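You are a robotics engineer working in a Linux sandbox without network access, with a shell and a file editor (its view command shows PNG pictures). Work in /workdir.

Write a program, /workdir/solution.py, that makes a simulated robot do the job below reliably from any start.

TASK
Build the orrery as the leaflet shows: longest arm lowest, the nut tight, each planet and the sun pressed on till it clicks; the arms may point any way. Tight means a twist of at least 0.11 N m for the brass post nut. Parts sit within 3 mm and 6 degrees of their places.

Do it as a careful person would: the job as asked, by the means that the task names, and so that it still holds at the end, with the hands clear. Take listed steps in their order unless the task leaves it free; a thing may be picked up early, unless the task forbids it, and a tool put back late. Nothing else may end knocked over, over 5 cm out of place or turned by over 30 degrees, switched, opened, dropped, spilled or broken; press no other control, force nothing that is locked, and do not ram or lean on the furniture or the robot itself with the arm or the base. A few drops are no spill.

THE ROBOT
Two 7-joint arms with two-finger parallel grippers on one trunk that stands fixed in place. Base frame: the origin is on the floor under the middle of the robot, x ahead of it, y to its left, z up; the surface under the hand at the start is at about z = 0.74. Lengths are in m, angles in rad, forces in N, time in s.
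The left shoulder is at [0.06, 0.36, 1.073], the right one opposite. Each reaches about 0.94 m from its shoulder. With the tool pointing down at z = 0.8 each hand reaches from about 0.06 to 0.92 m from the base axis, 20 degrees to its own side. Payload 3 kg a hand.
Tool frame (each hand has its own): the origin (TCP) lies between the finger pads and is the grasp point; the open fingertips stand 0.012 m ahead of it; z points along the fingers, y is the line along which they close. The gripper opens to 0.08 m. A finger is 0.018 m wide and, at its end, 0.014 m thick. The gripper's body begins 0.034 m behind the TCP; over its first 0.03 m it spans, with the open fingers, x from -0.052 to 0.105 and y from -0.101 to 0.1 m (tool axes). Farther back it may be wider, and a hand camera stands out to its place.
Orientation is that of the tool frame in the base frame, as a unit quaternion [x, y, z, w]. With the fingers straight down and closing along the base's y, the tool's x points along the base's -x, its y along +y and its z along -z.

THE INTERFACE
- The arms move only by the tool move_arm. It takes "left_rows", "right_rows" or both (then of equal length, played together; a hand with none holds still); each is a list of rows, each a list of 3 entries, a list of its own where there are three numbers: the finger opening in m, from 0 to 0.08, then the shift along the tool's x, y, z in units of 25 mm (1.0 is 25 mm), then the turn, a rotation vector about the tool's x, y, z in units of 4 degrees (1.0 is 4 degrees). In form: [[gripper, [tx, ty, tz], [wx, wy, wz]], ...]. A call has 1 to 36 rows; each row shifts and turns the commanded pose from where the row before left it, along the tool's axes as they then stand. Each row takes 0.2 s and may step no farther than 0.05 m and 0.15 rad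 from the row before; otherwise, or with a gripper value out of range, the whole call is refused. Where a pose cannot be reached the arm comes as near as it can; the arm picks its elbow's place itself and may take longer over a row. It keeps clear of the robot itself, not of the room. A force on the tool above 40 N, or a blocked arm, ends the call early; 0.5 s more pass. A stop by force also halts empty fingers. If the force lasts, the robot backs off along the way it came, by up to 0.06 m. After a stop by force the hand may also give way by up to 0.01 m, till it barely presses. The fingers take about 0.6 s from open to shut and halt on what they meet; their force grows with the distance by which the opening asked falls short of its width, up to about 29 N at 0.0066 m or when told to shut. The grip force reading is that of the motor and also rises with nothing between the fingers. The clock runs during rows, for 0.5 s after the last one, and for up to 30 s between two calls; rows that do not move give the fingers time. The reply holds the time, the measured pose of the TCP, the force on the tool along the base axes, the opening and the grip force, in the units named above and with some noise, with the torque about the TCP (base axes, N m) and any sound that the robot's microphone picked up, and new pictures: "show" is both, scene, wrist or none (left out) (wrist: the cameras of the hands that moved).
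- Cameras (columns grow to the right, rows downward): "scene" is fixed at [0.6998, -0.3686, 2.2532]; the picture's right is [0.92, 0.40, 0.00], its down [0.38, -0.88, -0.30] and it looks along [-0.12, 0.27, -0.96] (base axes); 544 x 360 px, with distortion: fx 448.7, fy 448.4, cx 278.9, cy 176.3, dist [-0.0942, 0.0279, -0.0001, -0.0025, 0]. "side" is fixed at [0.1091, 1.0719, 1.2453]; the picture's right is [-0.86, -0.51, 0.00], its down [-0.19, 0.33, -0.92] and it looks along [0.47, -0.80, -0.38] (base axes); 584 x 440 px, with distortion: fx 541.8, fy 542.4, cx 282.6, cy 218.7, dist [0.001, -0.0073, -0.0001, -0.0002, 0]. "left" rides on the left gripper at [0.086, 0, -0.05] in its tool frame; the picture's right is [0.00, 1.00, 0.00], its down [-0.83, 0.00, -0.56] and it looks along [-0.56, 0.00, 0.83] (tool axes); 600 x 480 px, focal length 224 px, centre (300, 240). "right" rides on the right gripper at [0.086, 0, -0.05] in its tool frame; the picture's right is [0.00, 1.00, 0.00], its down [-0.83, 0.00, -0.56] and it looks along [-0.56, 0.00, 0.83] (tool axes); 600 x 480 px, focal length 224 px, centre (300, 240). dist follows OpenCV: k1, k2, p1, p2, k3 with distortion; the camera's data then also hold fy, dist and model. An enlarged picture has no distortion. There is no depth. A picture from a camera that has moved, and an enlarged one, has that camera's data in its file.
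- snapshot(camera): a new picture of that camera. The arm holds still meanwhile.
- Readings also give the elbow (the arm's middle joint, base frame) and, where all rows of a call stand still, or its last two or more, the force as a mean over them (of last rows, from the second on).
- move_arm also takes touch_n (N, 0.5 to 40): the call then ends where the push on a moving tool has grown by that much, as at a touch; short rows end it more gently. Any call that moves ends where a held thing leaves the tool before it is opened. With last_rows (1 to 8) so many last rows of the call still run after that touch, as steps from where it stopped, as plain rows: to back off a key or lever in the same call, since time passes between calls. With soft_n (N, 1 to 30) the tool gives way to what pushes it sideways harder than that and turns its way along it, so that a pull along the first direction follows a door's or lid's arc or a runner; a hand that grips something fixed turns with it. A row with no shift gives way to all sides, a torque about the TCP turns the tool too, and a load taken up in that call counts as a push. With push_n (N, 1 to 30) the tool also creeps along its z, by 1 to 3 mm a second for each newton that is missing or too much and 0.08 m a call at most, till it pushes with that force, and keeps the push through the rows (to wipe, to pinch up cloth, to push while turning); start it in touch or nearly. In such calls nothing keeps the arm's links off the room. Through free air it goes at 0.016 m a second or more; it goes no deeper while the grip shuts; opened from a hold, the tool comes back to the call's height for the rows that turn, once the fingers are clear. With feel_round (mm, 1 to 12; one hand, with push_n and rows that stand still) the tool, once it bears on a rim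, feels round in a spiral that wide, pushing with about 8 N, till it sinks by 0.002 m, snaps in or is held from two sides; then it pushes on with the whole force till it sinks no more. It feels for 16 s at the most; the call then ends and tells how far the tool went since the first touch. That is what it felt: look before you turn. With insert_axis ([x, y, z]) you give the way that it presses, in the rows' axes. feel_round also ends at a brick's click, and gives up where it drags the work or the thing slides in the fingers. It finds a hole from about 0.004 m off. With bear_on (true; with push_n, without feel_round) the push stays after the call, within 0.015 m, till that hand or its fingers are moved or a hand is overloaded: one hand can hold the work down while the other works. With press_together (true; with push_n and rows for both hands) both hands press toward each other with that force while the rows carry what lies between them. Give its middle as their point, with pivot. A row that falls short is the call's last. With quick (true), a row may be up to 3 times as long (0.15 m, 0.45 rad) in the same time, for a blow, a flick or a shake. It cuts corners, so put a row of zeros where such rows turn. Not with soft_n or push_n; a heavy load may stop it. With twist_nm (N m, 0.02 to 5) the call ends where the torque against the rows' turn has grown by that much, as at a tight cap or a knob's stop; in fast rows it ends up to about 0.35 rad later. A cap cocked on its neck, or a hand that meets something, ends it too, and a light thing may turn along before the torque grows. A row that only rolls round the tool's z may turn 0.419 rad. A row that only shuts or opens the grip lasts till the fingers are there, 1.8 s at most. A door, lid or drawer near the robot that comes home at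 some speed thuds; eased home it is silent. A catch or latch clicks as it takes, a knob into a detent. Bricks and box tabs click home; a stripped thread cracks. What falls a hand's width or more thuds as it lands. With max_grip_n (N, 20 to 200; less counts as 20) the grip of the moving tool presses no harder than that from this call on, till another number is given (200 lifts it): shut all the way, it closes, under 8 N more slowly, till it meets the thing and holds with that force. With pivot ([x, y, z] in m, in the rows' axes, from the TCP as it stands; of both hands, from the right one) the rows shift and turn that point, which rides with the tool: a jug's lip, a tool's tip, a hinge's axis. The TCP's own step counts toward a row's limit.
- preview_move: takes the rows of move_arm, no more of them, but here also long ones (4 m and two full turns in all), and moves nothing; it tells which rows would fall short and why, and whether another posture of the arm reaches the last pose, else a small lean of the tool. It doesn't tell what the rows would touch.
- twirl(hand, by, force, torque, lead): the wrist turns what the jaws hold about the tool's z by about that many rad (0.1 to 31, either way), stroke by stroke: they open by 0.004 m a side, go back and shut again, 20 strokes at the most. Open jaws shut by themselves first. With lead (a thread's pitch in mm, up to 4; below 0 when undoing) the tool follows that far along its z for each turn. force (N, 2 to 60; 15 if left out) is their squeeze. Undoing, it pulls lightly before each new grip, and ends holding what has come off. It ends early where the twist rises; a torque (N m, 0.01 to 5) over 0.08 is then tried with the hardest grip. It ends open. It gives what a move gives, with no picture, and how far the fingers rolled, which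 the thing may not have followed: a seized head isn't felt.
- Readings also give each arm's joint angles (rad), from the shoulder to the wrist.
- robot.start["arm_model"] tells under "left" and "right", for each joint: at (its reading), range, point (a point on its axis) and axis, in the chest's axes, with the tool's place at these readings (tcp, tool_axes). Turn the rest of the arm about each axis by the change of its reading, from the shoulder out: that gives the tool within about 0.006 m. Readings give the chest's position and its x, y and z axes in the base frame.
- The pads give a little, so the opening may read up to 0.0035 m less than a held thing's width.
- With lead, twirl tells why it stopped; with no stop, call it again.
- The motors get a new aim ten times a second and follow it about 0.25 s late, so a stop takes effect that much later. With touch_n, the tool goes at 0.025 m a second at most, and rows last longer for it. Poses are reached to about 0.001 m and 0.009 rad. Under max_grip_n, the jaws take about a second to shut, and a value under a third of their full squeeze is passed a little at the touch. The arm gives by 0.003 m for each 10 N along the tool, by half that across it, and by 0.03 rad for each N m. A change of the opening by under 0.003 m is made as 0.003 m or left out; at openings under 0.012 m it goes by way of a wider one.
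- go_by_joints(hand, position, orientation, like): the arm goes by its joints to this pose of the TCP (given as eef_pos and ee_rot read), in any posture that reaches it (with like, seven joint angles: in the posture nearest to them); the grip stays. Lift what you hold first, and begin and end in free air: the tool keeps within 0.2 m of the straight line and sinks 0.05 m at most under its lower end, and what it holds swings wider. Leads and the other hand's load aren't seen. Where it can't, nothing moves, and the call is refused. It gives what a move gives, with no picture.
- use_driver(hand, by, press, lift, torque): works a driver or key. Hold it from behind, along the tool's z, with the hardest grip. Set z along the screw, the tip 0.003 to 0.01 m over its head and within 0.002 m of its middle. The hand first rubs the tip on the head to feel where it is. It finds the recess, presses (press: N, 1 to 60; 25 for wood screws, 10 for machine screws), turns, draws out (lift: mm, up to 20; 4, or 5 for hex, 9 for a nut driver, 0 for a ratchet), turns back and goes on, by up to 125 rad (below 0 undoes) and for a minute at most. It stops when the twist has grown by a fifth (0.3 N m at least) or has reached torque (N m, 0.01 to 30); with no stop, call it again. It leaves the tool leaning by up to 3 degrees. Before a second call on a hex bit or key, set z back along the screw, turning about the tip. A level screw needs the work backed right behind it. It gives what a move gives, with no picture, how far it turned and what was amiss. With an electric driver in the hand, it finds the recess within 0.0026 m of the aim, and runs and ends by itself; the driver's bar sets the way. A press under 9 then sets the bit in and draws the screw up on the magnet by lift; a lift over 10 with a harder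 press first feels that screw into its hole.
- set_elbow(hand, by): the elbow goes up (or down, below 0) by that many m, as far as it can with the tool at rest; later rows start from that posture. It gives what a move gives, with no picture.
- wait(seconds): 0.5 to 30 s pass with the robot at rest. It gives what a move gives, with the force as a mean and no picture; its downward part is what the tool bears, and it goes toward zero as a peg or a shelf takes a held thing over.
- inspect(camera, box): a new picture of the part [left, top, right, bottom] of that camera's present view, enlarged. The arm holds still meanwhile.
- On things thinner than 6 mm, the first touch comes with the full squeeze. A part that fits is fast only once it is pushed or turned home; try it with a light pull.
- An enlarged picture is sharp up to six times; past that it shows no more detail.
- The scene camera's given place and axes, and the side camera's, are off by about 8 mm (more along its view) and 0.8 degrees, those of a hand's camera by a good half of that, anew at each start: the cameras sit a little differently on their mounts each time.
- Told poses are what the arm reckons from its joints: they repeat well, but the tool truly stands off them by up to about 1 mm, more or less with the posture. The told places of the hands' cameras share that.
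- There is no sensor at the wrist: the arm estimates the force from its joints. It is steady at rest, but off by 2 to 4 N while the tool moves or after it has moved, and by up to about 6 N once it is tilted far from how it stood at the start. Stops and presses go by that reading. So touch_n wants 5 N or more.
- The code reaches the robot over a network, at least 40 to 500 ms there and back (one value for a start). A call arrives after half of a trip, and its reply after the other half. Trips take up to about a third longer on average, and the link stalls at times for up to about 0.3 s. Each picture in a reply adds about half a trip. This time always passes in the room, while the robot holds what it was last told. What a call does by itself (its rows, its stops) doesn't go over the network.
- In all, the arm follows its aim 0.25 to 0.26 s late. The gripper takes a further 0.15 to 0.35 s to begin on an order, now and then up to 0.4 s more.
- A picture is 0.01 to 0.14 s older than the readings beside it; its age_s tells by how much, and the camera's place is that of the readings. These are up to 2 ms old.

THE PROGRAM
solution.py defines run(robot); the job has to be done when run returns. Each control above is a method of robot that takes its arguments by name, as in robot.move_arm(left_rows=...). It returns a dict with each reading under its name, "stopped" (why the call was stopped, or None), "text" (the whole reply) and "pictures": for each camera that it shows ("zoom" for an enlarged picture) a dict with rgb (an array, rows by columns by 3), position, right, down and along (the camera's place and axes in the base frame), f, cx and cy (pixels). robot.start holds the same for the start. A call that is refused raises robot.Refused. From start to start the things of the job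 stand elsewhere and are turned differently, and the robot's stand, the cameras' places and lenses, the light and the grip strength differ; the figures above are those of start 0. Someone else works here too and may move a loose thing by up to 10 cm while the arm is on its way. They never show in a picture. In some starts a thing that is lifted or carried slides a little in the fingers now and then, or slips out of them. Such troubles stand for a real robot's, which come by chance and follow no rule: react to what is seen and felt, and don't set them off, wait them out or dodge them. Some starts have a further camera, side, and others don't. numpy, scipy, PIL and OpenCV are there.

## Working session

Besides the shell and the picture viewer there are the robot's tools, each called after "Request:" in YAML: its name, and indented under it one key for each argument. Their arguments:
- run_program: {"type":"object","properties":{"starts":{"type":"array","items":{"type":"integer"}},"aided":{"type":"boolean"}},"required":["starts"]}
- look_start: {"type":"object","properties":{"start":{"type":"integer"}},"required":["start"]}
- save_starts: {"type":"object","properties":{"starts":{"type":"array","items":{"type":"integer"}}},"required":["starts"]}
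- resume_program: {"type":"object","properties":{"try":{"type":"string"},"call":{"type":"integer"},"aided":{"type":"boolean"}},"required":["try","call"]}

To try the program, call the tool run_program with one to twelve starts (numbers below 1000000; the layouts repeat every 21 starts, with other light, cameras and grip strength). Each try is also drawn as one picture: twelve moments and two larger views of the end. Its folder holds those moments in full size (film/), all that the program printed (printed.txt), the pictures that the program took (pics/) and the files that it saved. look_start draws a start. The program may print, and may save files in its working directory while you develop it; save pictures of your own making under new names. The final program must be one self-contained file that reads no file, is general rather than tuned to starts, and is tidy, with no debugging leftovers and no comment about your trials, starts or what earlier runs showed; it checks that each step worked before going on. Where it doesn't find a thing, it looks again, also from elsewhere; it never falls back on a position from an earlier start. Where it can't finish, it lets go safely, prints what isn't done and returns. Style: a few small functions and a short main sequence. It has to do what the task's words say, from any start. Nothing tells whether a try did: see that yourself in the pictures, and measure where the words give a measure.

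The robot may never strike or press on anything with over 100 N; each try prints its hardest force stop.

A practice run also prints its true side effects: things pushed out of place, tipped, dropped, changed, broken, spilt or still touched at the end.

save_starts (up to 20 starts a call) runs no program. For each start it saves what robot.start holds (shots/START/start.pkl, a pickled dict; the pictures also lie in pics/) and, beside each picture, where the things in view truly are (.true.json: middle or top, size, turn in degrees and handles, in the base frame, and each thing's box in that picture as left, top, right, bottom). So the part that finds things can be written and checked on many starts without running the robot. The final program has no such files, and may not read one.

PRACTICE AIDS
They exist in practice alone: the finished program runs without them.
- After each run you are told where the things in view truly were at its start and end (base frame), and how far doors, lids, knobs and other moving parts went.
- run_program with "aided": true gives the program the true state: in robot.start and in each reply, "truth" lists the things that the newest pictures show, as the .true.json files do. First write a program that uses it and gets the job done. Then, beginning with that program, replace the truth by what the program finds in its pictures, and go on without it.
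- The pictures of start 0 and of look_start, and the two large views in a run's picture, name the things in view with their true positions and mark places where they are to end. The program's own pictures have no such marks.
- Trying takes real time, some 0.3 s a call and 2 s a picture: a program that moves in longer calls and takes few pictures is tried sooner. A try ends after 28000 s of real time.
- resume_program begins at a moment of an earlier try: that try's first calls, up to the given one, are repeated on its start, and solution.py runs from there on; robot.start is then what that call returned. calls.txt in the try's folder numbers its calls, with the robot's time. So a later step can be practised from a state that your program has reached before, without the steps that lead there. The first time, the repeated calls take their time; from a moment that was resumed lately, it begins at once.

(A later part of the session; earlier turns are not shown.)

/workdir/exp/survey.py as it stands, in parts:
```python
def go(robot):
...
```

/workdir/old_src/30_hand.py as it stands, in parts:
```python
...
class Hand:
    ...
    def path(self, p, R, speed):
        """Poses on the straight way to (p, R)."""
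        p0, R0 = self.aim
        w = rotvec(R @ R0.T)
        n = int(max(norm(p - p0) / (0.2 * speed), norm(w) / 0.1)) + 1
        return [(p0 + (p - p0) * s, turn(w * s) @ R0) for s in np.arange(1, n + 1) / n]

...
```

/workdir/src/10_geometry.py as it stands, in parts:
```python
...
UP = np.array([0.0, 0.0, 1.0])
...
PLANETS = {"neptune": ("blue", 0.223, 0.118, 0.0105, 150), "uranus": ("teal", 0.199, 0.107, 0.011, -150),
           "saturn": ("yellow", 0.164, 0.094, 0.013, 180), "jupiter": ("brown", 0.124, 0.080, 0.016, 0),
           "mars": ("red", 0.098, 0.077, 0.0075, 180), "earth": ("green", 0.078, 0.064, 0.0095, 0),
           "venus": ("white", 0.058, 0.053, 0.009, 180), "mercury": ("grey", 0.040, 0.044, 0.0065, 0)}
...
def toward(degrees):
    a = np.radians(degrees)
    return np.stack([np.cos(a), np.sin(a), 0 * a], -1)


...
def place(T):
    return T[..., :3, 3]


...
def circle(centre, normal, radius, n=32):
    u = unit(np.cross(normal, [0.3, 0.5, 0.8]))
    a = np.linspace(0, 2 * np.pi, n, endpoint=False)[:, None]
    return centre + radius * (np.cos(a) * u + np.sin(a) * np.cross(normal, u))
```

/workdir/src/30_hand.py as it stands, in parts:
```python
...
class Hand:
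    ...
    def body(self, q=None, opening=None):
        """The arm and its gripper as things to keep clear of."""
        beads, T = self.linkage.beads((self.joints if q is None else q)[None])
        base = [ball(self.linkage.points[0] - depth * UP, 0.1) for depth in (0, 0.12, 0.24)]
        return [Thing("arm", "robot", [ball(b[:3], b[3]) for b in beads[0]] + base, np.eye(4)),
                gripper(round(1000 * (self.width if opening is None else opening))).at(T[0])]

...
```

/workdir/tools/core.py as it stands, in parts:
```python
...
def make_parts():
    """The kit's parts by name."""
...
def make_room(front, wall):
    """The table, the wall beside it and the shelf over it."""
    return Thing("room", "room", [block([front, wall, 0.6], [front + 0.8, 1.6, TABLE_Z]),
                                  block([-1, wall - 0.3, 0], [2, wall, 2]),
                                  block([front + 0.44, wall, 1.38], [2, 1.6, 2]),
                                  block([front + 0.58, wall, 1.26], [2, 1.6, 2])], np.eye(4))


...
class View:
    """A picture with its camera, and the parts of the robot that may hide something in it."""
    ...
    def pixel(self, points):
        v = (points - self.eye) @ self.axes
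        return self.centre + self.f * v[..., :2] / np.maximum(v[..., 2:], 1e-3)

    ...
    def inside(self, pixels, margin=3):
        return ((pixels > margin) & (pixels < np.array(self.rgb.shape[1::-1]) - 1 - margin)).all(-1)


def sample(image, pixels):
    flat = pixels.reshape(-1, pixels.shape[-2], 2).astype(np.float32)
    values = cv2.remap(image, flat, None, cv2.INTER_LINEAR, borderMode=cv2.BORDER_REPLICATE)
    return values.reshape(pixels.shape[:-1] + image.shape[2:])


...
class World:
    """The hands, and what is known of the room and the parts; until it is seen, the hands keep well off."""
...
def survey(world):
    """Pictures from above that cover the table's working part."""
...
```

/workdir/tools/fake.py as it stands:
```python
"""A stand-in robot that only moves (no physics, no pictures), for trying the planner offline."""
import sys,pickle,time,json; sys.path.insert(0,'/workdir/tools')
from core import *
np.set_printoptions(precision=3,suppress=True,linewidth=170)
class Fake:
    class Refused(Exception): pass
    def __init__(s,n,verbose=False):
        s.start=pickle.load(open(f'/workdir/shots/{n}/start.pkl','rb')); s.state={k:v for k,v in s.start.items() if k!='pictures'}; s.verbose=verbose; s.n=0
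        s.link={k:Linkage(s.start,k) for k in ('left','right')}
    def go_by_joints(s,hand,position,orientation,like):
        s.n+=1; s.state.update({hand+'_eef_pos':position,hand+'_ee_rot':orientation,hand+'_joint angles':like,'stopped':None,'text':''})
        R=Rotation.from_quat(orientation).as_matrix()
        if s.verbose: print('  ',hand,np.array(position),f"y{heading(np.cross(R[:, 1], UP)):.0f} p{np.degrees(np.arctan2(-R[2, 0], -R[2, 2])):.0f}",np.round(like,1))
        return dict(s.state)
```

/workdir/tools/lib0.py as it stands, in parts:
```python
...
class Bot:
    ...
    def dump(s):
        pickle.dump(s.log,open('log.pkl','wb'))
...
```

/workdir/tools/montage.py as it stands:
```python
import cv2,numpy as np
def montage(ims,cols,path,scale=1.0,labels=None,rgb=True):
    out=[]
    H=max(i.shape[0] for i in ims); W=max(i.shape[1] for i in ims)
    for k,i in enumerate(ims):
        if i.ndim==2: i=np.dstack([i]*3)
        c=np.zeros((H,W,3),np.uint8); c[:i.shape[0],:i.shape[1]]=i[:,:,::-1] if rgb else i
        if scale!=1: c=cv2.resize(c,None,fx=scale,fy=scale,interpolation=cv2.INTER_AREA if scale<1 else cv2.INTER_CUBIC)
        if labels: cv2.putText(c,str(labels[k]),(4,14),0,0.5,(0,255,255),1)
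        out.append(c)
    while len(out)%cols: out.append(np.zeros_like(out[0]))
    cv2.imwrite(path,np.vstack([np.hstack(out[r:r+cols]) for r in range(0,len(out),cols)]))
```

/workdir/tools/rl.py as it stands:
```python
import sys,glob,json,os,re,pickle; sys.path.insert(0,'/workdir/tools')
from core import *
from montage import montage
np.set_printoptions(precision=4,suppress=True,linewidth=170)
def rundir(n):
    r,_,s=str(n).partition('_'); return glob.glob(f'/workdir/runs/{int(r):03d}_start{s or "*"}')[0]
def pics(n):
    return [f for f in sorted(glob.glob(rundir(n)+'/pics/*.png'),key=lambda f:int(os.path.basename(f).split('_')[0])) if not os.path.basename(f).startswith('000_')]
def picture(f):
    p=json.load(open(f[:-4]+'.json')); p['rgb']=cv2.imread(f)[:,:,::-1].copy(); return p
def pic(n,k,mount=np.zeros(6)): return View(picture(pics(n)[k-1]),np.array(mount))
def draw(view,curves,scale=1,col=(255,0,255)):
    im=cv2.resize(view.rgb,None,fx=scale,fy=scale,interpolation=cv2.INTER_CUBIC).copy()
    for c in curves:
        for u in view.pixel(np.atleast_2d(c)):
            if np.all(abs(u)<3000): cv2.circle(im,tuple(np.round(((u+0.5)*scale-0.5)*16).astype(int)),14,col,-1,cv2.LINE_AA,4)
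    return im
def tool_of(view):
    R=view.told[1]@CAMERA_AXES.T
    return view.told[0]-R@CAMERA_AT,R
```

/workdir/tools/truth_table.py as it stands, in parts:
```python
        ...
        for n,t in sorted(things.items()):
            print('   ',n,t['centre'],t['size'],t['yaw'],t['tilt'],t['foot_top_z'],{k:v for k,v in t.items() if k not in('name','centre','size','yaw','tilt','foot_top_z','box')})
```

```bash
cd /workdir
cat > tools/sv.py <<'EOF'
from rl import *
from fake import Fake
STARTS=[0,1,2,3,4,5,6,7,8,9,12,13]
class Stub:
    def __init__(s,start): s.start=start
def load(n,run=37,calibrated=True):
    d=pickle.load(open(rundir(f'{run}_{n}')+'/survey.pkl','rb')); w=World(Stub(d['start'])); V=[]
    for side,p,width,q,ow,oq in d['views']:
        h=w.left if side=='left' else w.right
        V.append(View(p,side,d['mount'][side]*calibrated,h.body(q,width)[1:]+h.other.body(oq,ow)))
    for h in w.hands: h.mount=d['mount'][h.side]
    w.front,w.wall=d['room']; w.room=make_room(*d['room']); w.truth=d['truth']; w.V=V; w.true_stand=d['stand']
    return w
def ortho(w,z=0.745,res=0.002):
    X,Y=np.meshgrid(w.front+np.arange(.62,-.04,-res),w.wall+np.arange(1.5,-0.04,-res),indexing='ij'); P=np.dstack([X,Y,X*0+z])
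    out=np.zeros(X.shape+(3,),np.uint8); best=np.full(X.shape,9.)
    for v in w.V[2:8]:
        u=v.pixel(P); d=np.where(v.inside(u),norm(P-v.eye,axis=-1),9); m=d<best; out[m]=sample(v.rgb,u)[m]; best=np.minimum(best,d)
    out[int(.62/res),::5]=out[::5,int(1.5/res)]=(255,0,255)
    return out
if __name__=='__main__':
    W=[load(n) for n in STARTS]; print([(round(w.front,3),round(w.wall,3)) for w in W])
    montage([ortho(w) for w in W],3,'/workdir/view/a.png',0.8,labels=STARTS)
EOF
sed -i 's/^def pic(n,k,mount=np.zeros(6)).*/def pic(n,k,mount=np.zeros(6)): return View(picture(pics(n)[k-1]),"left",np.array(mount),[])/' tools/rl.py
cd tools && python3 sv.py
```

```text
[(np.float64(0.294), np.float64(-0.542)), (np.float64(0.39), np.float64(-0.552)), (np.float64(0.388), np.float64(-0.548)), (np.float64(0.34), np.float64(-0.596)), (np.float64(0.438), np.float64(-0.644)), (np.float64(0.44), np.float64(-0.59)), (np.float64(0.298), np.float64(-0.546)), (np.float64(0.482), np.float64(-0.644)), (np.float64(0.336), np.float64(-0.544)), (np.float64(0.344), np.float64(-0.542)), (np.float64(0.296), np.float64(-0.548)), (np.float64(0.392), np.float64(-0.554))]
```

View /workdir/view/a.png

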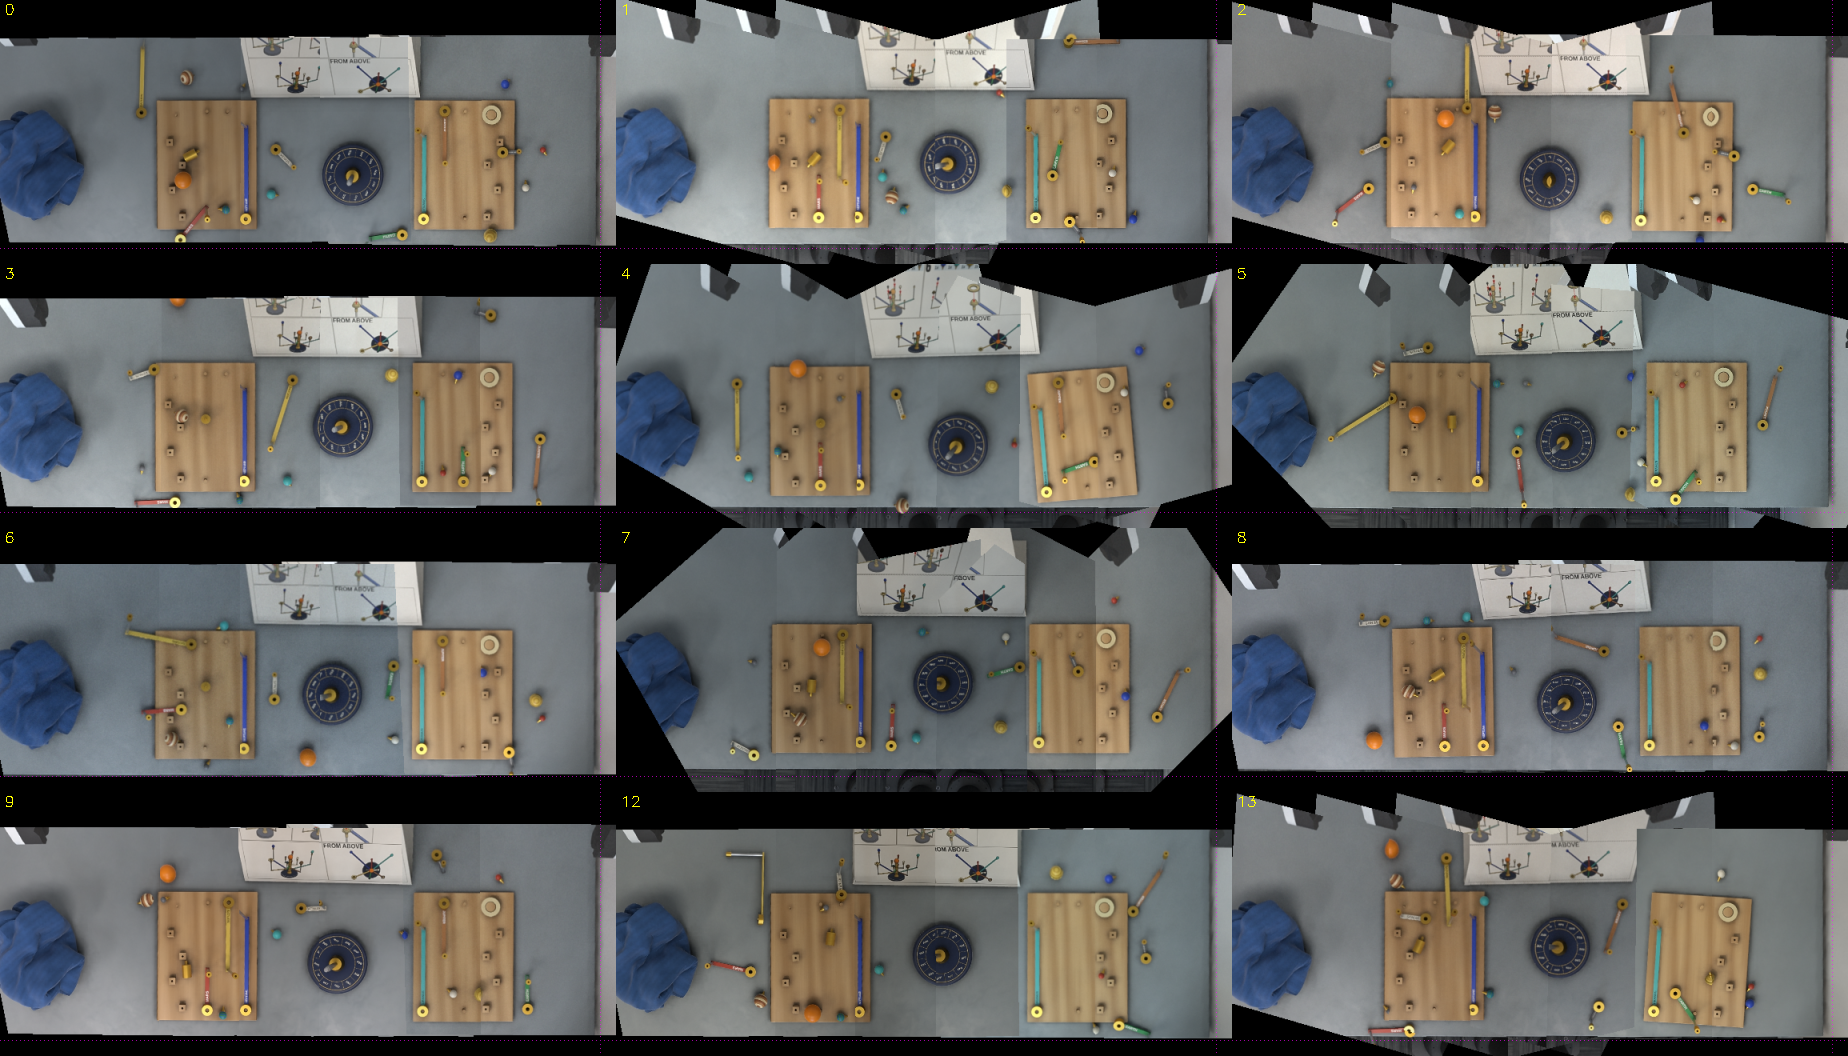

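```bash
cd /workdir
cat > tools/col1.py <<'EOF'
from sv import *
S={}
def add(name,w,pts):
    pts=np.atleast_2d(pts)
    for v in w.V[2:8]:
        u=v.pixel(pts); ok=v.inside(u,8)
        if ok.any():
            c=sample(cv2.GaussianBlur(v.rgb.astype(np.float32),(0,0),1.0),u)[ok]+2
            l=np.log(c/v.ref); S.setdefault(name,[]).append(np.column_stack([l[:,0]-l[:,1],l[:,2]-l[:,1],l.mean(1)]))
rng=np.random.default_rng(0); refs=[]
for n in STARTS:
    w=load(n); parts=make_parts()
    for v in w.V[2:8]:
        c=v.rgb.reshape(-1,3)[::7].astype(float)+2; l=np.log(c); ok=(abs(l[:,0]-l[:,1]+.07)<.12)&(abs(l[:,2]-l[:,1]-.03)<.14)&(c[:,1]>70)&(c[:,1]<175)
        v.ref=np.median(c[ok],0); refs.append((n,v.side,*np.round(np.log(v.ref[[0,2]]/v.ref[1]),2),v.ref[1]))
    for name,t in w.truth.items():
        c=np.array(t['centre']); k=name.split()[1]
        if name.endswith('arm') and t['tilt']<2:
            L,H=PLANETS[k][1:3]; d=toward(t['yaw']); hub=c-d*((L+.0055-.013)/2); hub[2]=t['foot_top_z'][0]
            add(PLANETS[k][0],w,hub+d*np.linspace(.018,L-.008,8)[:,None]+.004*UP)
            add('brass',w,circle(hub+.011*UP,UP,.009,4)); add('socket',w,hub+d*L+(H-.006)*UP)
        if name.endswith('ball'):
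            r=PLANETS[k][3]; tl=np.radians(t['tilt'])
            if k=='saturn':
                if t['tilt']>5: continue
                c=c+.0055*UP
            else:
                # the ball's centre: search the pose whose bounding box has this middle
                best=None
                for hd in range(0,360,20):
                    p=c+.0055*np.sin(tl)*toward(hd); p[2]=t['foot_top_z'][0]+r
                    s=sum(sample(cv2.GaussianBlur(v.rgb.astype(np.float32),(0,0),1),v.pixel(circle(p,UP,.8*r,12))).std(0).sum() for v in w.V[2:8] if v.inside(v.pixel(p),20))
                    if best is None or s<best[0]: best=s,p
                c=best[1]
            add(k,w,circle(c,UP,.45*r,6))
        if 'ring' in name: add('cream',w,circle(c+.002*UP,UP,.018,8)); add('wood',w,c+[-.1,.1,-.011]+rng.normal(size=(12,3))*[.04,.02,0])
    add('paper',w,np.array([w.front+.43,w.wall+.65,.83])+rng.normal(size=(6,3))*[0,.08,0]); add('cloth',w,np.array([w.front+.17,w.wall+1.36,.8])+rng.normal(size=(6,3))*[.04,.02,0])
    add('table',w,np.array([w.front+.25,w.wall+1.17,.74])+rng.normal(size=(6,3))*[.1,.03,0]);add('dial',w,circle(place(w.true_stand)+.019*UP,UP,.033,6))
for k,v in S.items():
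    v=np.concatenate(v); print(f'{k:8s}',len(v),*[np.round(np.percentile(v[:,i],[10,50,90]),2) for i in range(3)])
print([r for r in refs[:18]])
pickle.dump(S,open('/workdir/view/S.pkl','wb'))
im=np.full((900,1500,3),40,np.uint8)
for j,(k,v) in enumerate(S.items()):
    v=np.concatenate(v); col=np.clip(np.exp(np.median(v,0)@np.array([[1,0,0],[0,0,1],[0,0,0]]))*140,0,255).tolist()
    for a,b,l in v[::max(1,len(v)//200)]: cv2.circle(im,(int(850+a*500),int(470-b*290)),2,col,-1)
    m=np.median(v,0); cv2.putText(im,k,(int(850+m[0]*500),int(470-m[1]*290)),0,.5,(255,255,255))
montage([im],1,'/workdir/view/a.png',0.9)
EOF
cd tools && python3 col1.py | sed 's/np.float64//g'
```

```text
blue     320 [-0.32 -0.26  0.03] [0.18 0.77 0.82] [-0.55 -0.39  0.11]
brass    936 [0.14 0.26 0.29] [-0.95 -0.91 -0.71] [-0.37 -0.07  0.42]
socket   196 [0.25 0.3  0.39] [-1.29 -0.94 -0.83] [-0.82 -0.42 -0.06]
teal     297 [-0.76 -0.7  -0.5 ] [-0.03 -0.02 -0.01] [-0.23  0.01  0.1 ]
yellow   190 [0.19 0.2  0.21] [-0.8  -0.76 -0.71] [-0.27  0.01  0.07]
brown    236 [0.17 0.39 0.41] [-0.46 -0.42 -0.11] [-0.35 -0.18  0.25]
red      247 [0.22 0.69 0.9 ] [-0.23 -0.15 -0.06] [-0.43 -0.26  0.34]
green    258 [-0.74 -0.14 -0.03] [-0.53 -0.22 -0.12] [-0.45  0.07  0.34]
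white    219 [0.07 0.08 0.09] [-0.12 -0.11 -0.1 ] [0.02 0.13 0.25]
grey     240 [0.04 0.05 0.1 ] [-0.16 -0.03 -0.  ] [-0.31 -0.05  0.08]
cream    244 [0.11 0.12 0.13] [-0.27 -0.26 -0.25] [0.27 0.32 0.35]
wood     431 [0.22 0.25 0.29] [-0.38 -0.35 -0.32] [-0.1   0.06  0.16]
neptune  194 [-0.31 -0.22  0.05] [0.03 0.74 0.8 ] [-0.81 -0.51 -0.23]
uranus   240 [-0.77 -0.65  0.06] [-0.16 -0.02 -0.  ] [-0.68 -0.25  0.05]
saturn   188 [0.19 0.22 0.25] [-0.85 -0.78 -0.64] [-0.28 -0.06  0.18]
jupiter  200 [0.15 0.27 0.42] [-0.46 -0.31 -0.19] [-0.73 -0.3   0.19]
mars     186 [0.27 0.66 0.94] [-0.7  -0.27 -0.11] [-0.81 -0.51 -0.26]
earth    192 [-0.7  -0.4   0.27] [-0.57 -0.02  0.11] [-0.92 -0.51 -0.24]
paper    175 [0.04 0.06 0.08] [-0.07 -0.05 -0.01] [-0.14  0.38  0.51]
cloth    67 [-0.38 -0.34  0.  ] [0.01 0.4  0.43] [-0.67 -0.5   0.02]
table    147 [-0.01  0.    0.21] [-0.33 -0.    0.01] [-0.12  0.01  0.15]
dial     237 [-0.15 -0.11 -0.05] [0.24 0.35 0.39] [-1.03 -0.9  -0.73]
venus    18 [0.06 0.07 0.08] [-0.1  -0.09 -0.07] [0.08 0.35 0.59]
[(0, 'left', (-0.06), (0.04), (115.0)), (0, 'left', (-0.06), (0.04), (109.0)), (0, 'left', (-0.06), (0.04), (116.0)), (0, 'left', (-0.07), (0.03), (116.0)), (0, 'right', (-0.05), (0.02), (122.0)), (0, 'right', (-0.04), (0.02), (121.0)), (1, 'left', (-0.05), (0.01), (151.0)), (1, 'left', (-0.05), (0.01), (148.0)), (1, 'left', (-0.06), (0.0), (144.0)), (1, 'left', (-0.05), (-0.01), (142.0)), (1, 'right', (-0.06), (0.03), (125.0)), (1, 'right', (-0.06), (0.03), (124.0)), (2, 'left', (-0.02), (0.0), (125.0)), (2, 'left', (-0.02), (0.0), (141.0)), (2, 'left', (-0.02), (0.0), (130.0)), (2, 'left', (-0.01), (0.0), (136.0)), (2, 'right', (-0.04), (0.01), (134.0)), (2, 'right', (-0.04), (0.01), (129.0))]
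```

View /workdir/view/a.png

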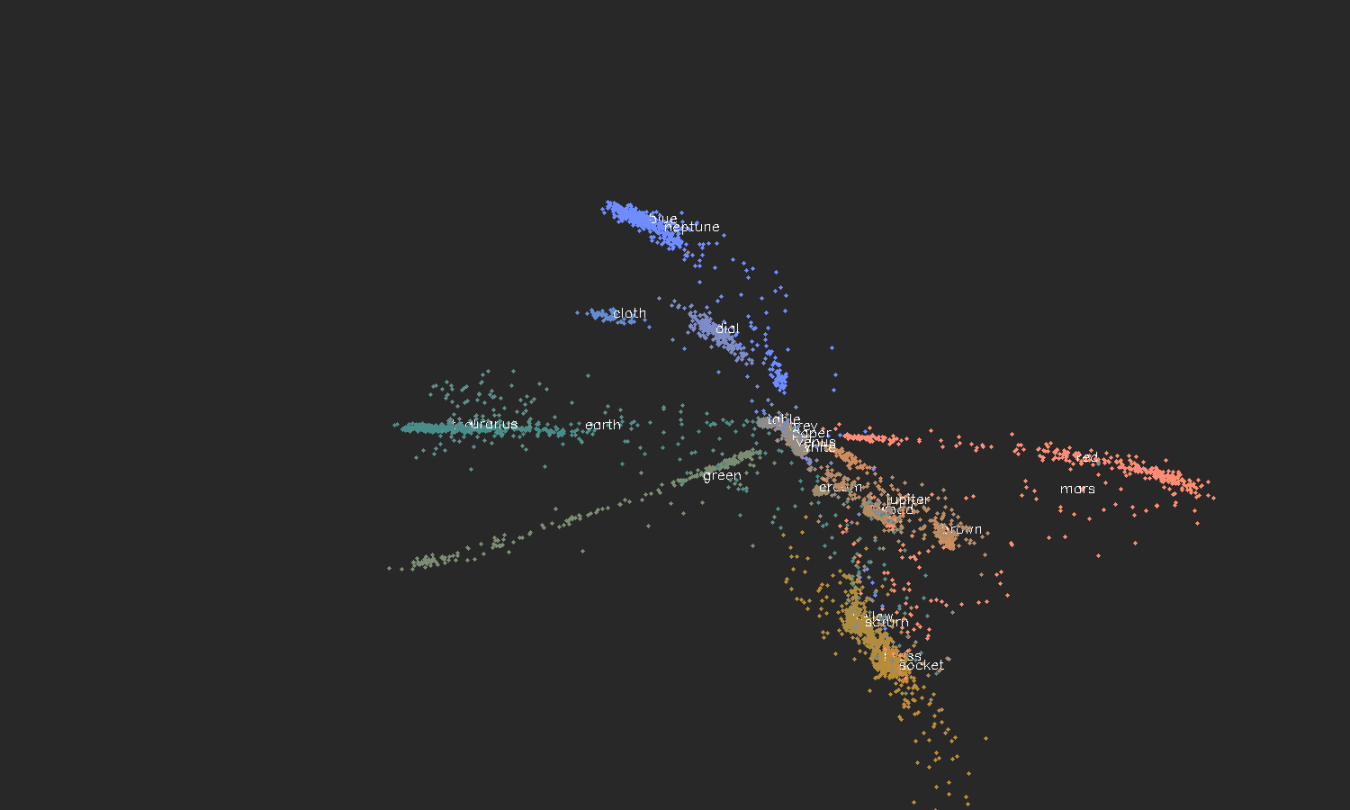

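```bash
cd /workdir && python3 - <<'EOF'
import sys; sys.path.insert(0,'/workdir/tools')
from sv import *
ims=[]
for n,pts in ((0,[(.69,.36),(.465,.50),(.395,.402),(.429,.276),(.718,.487),(.334,-.271),(.52,.48)]),(13,[(.551,-.248),(.51,.307),(.735,.313),(.802,-.275)]),(3,[(.57,.39),(.377,.308),(.45,.55)])):
    w=load(n)
    for p in pts:
        p=np.array([*p,.755]); v=min(w.V[2:8],key=lambda v:norm(v.eye-p)); u=v.pixel(p)
        c=cv2.getRectSubPix(v.rgb,(56,56),tuple(u)); ims.append(c)
montage(ims,7,'/workdir/view/a.png',4.0)
ref=np.log(np.array([108,115,120.])+2)
for k in (0,1,2):
    l=np.log(cv2.GaussianBlur(ims[k].astype(np.float32),(0,0),.7)+2)-ref; f=np.dstack([l[...,0]-l[...,1],l[...,2]-l[...,1],l.mean(-1)])
    if k==0:
        j=np.unravel_index(cv2.GaussianBlur(f[...,2],(0,0),3).argmin(),(56,56)); print(j); print(np.round(f[j[0]-8:j[0]+9:2,j[1]],2).T)
    else: print(np.round(f[28,16:42:2],2).T)
EOF
```

```text
(np.int64(7), np.int64(0))
[]
[[ 0.64  0.62  0.62  0.62  0.61  0.62  0.62  0.61  0.61  0.61  0.62  0.62  0.62]
 [-1.3  -1.22 -1.16 -1.15 -1.14 -1.16 -1.17 -1.18 -1.17 -1.17 -1.17 -1.17 -1.22]
 [-0.52 -0.45 -0.41 -0.4  -0.38 -0.38 -0.36 -0.34 -0.32 -0.32 -0.34 -0.34 -0.37]]
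[[-0.75 -0.75 -0.76 -0.77 -0.75 -0.7  -0.63 -0.07  0.27  0.32  0.3   0.3   0.32]
 [-0.15  0.21  0.07 -0.23  0.15  0.15 -0.1  -0.15 -0.74 -0.98 -0.76 -0.66 -0.62]
 [-0.57 -0.57 -0.54 -0.52 -0.54 -0.55 -0.59 -0.5  -0.35 -0.3  -0.06  0.04 -0.08]]
```

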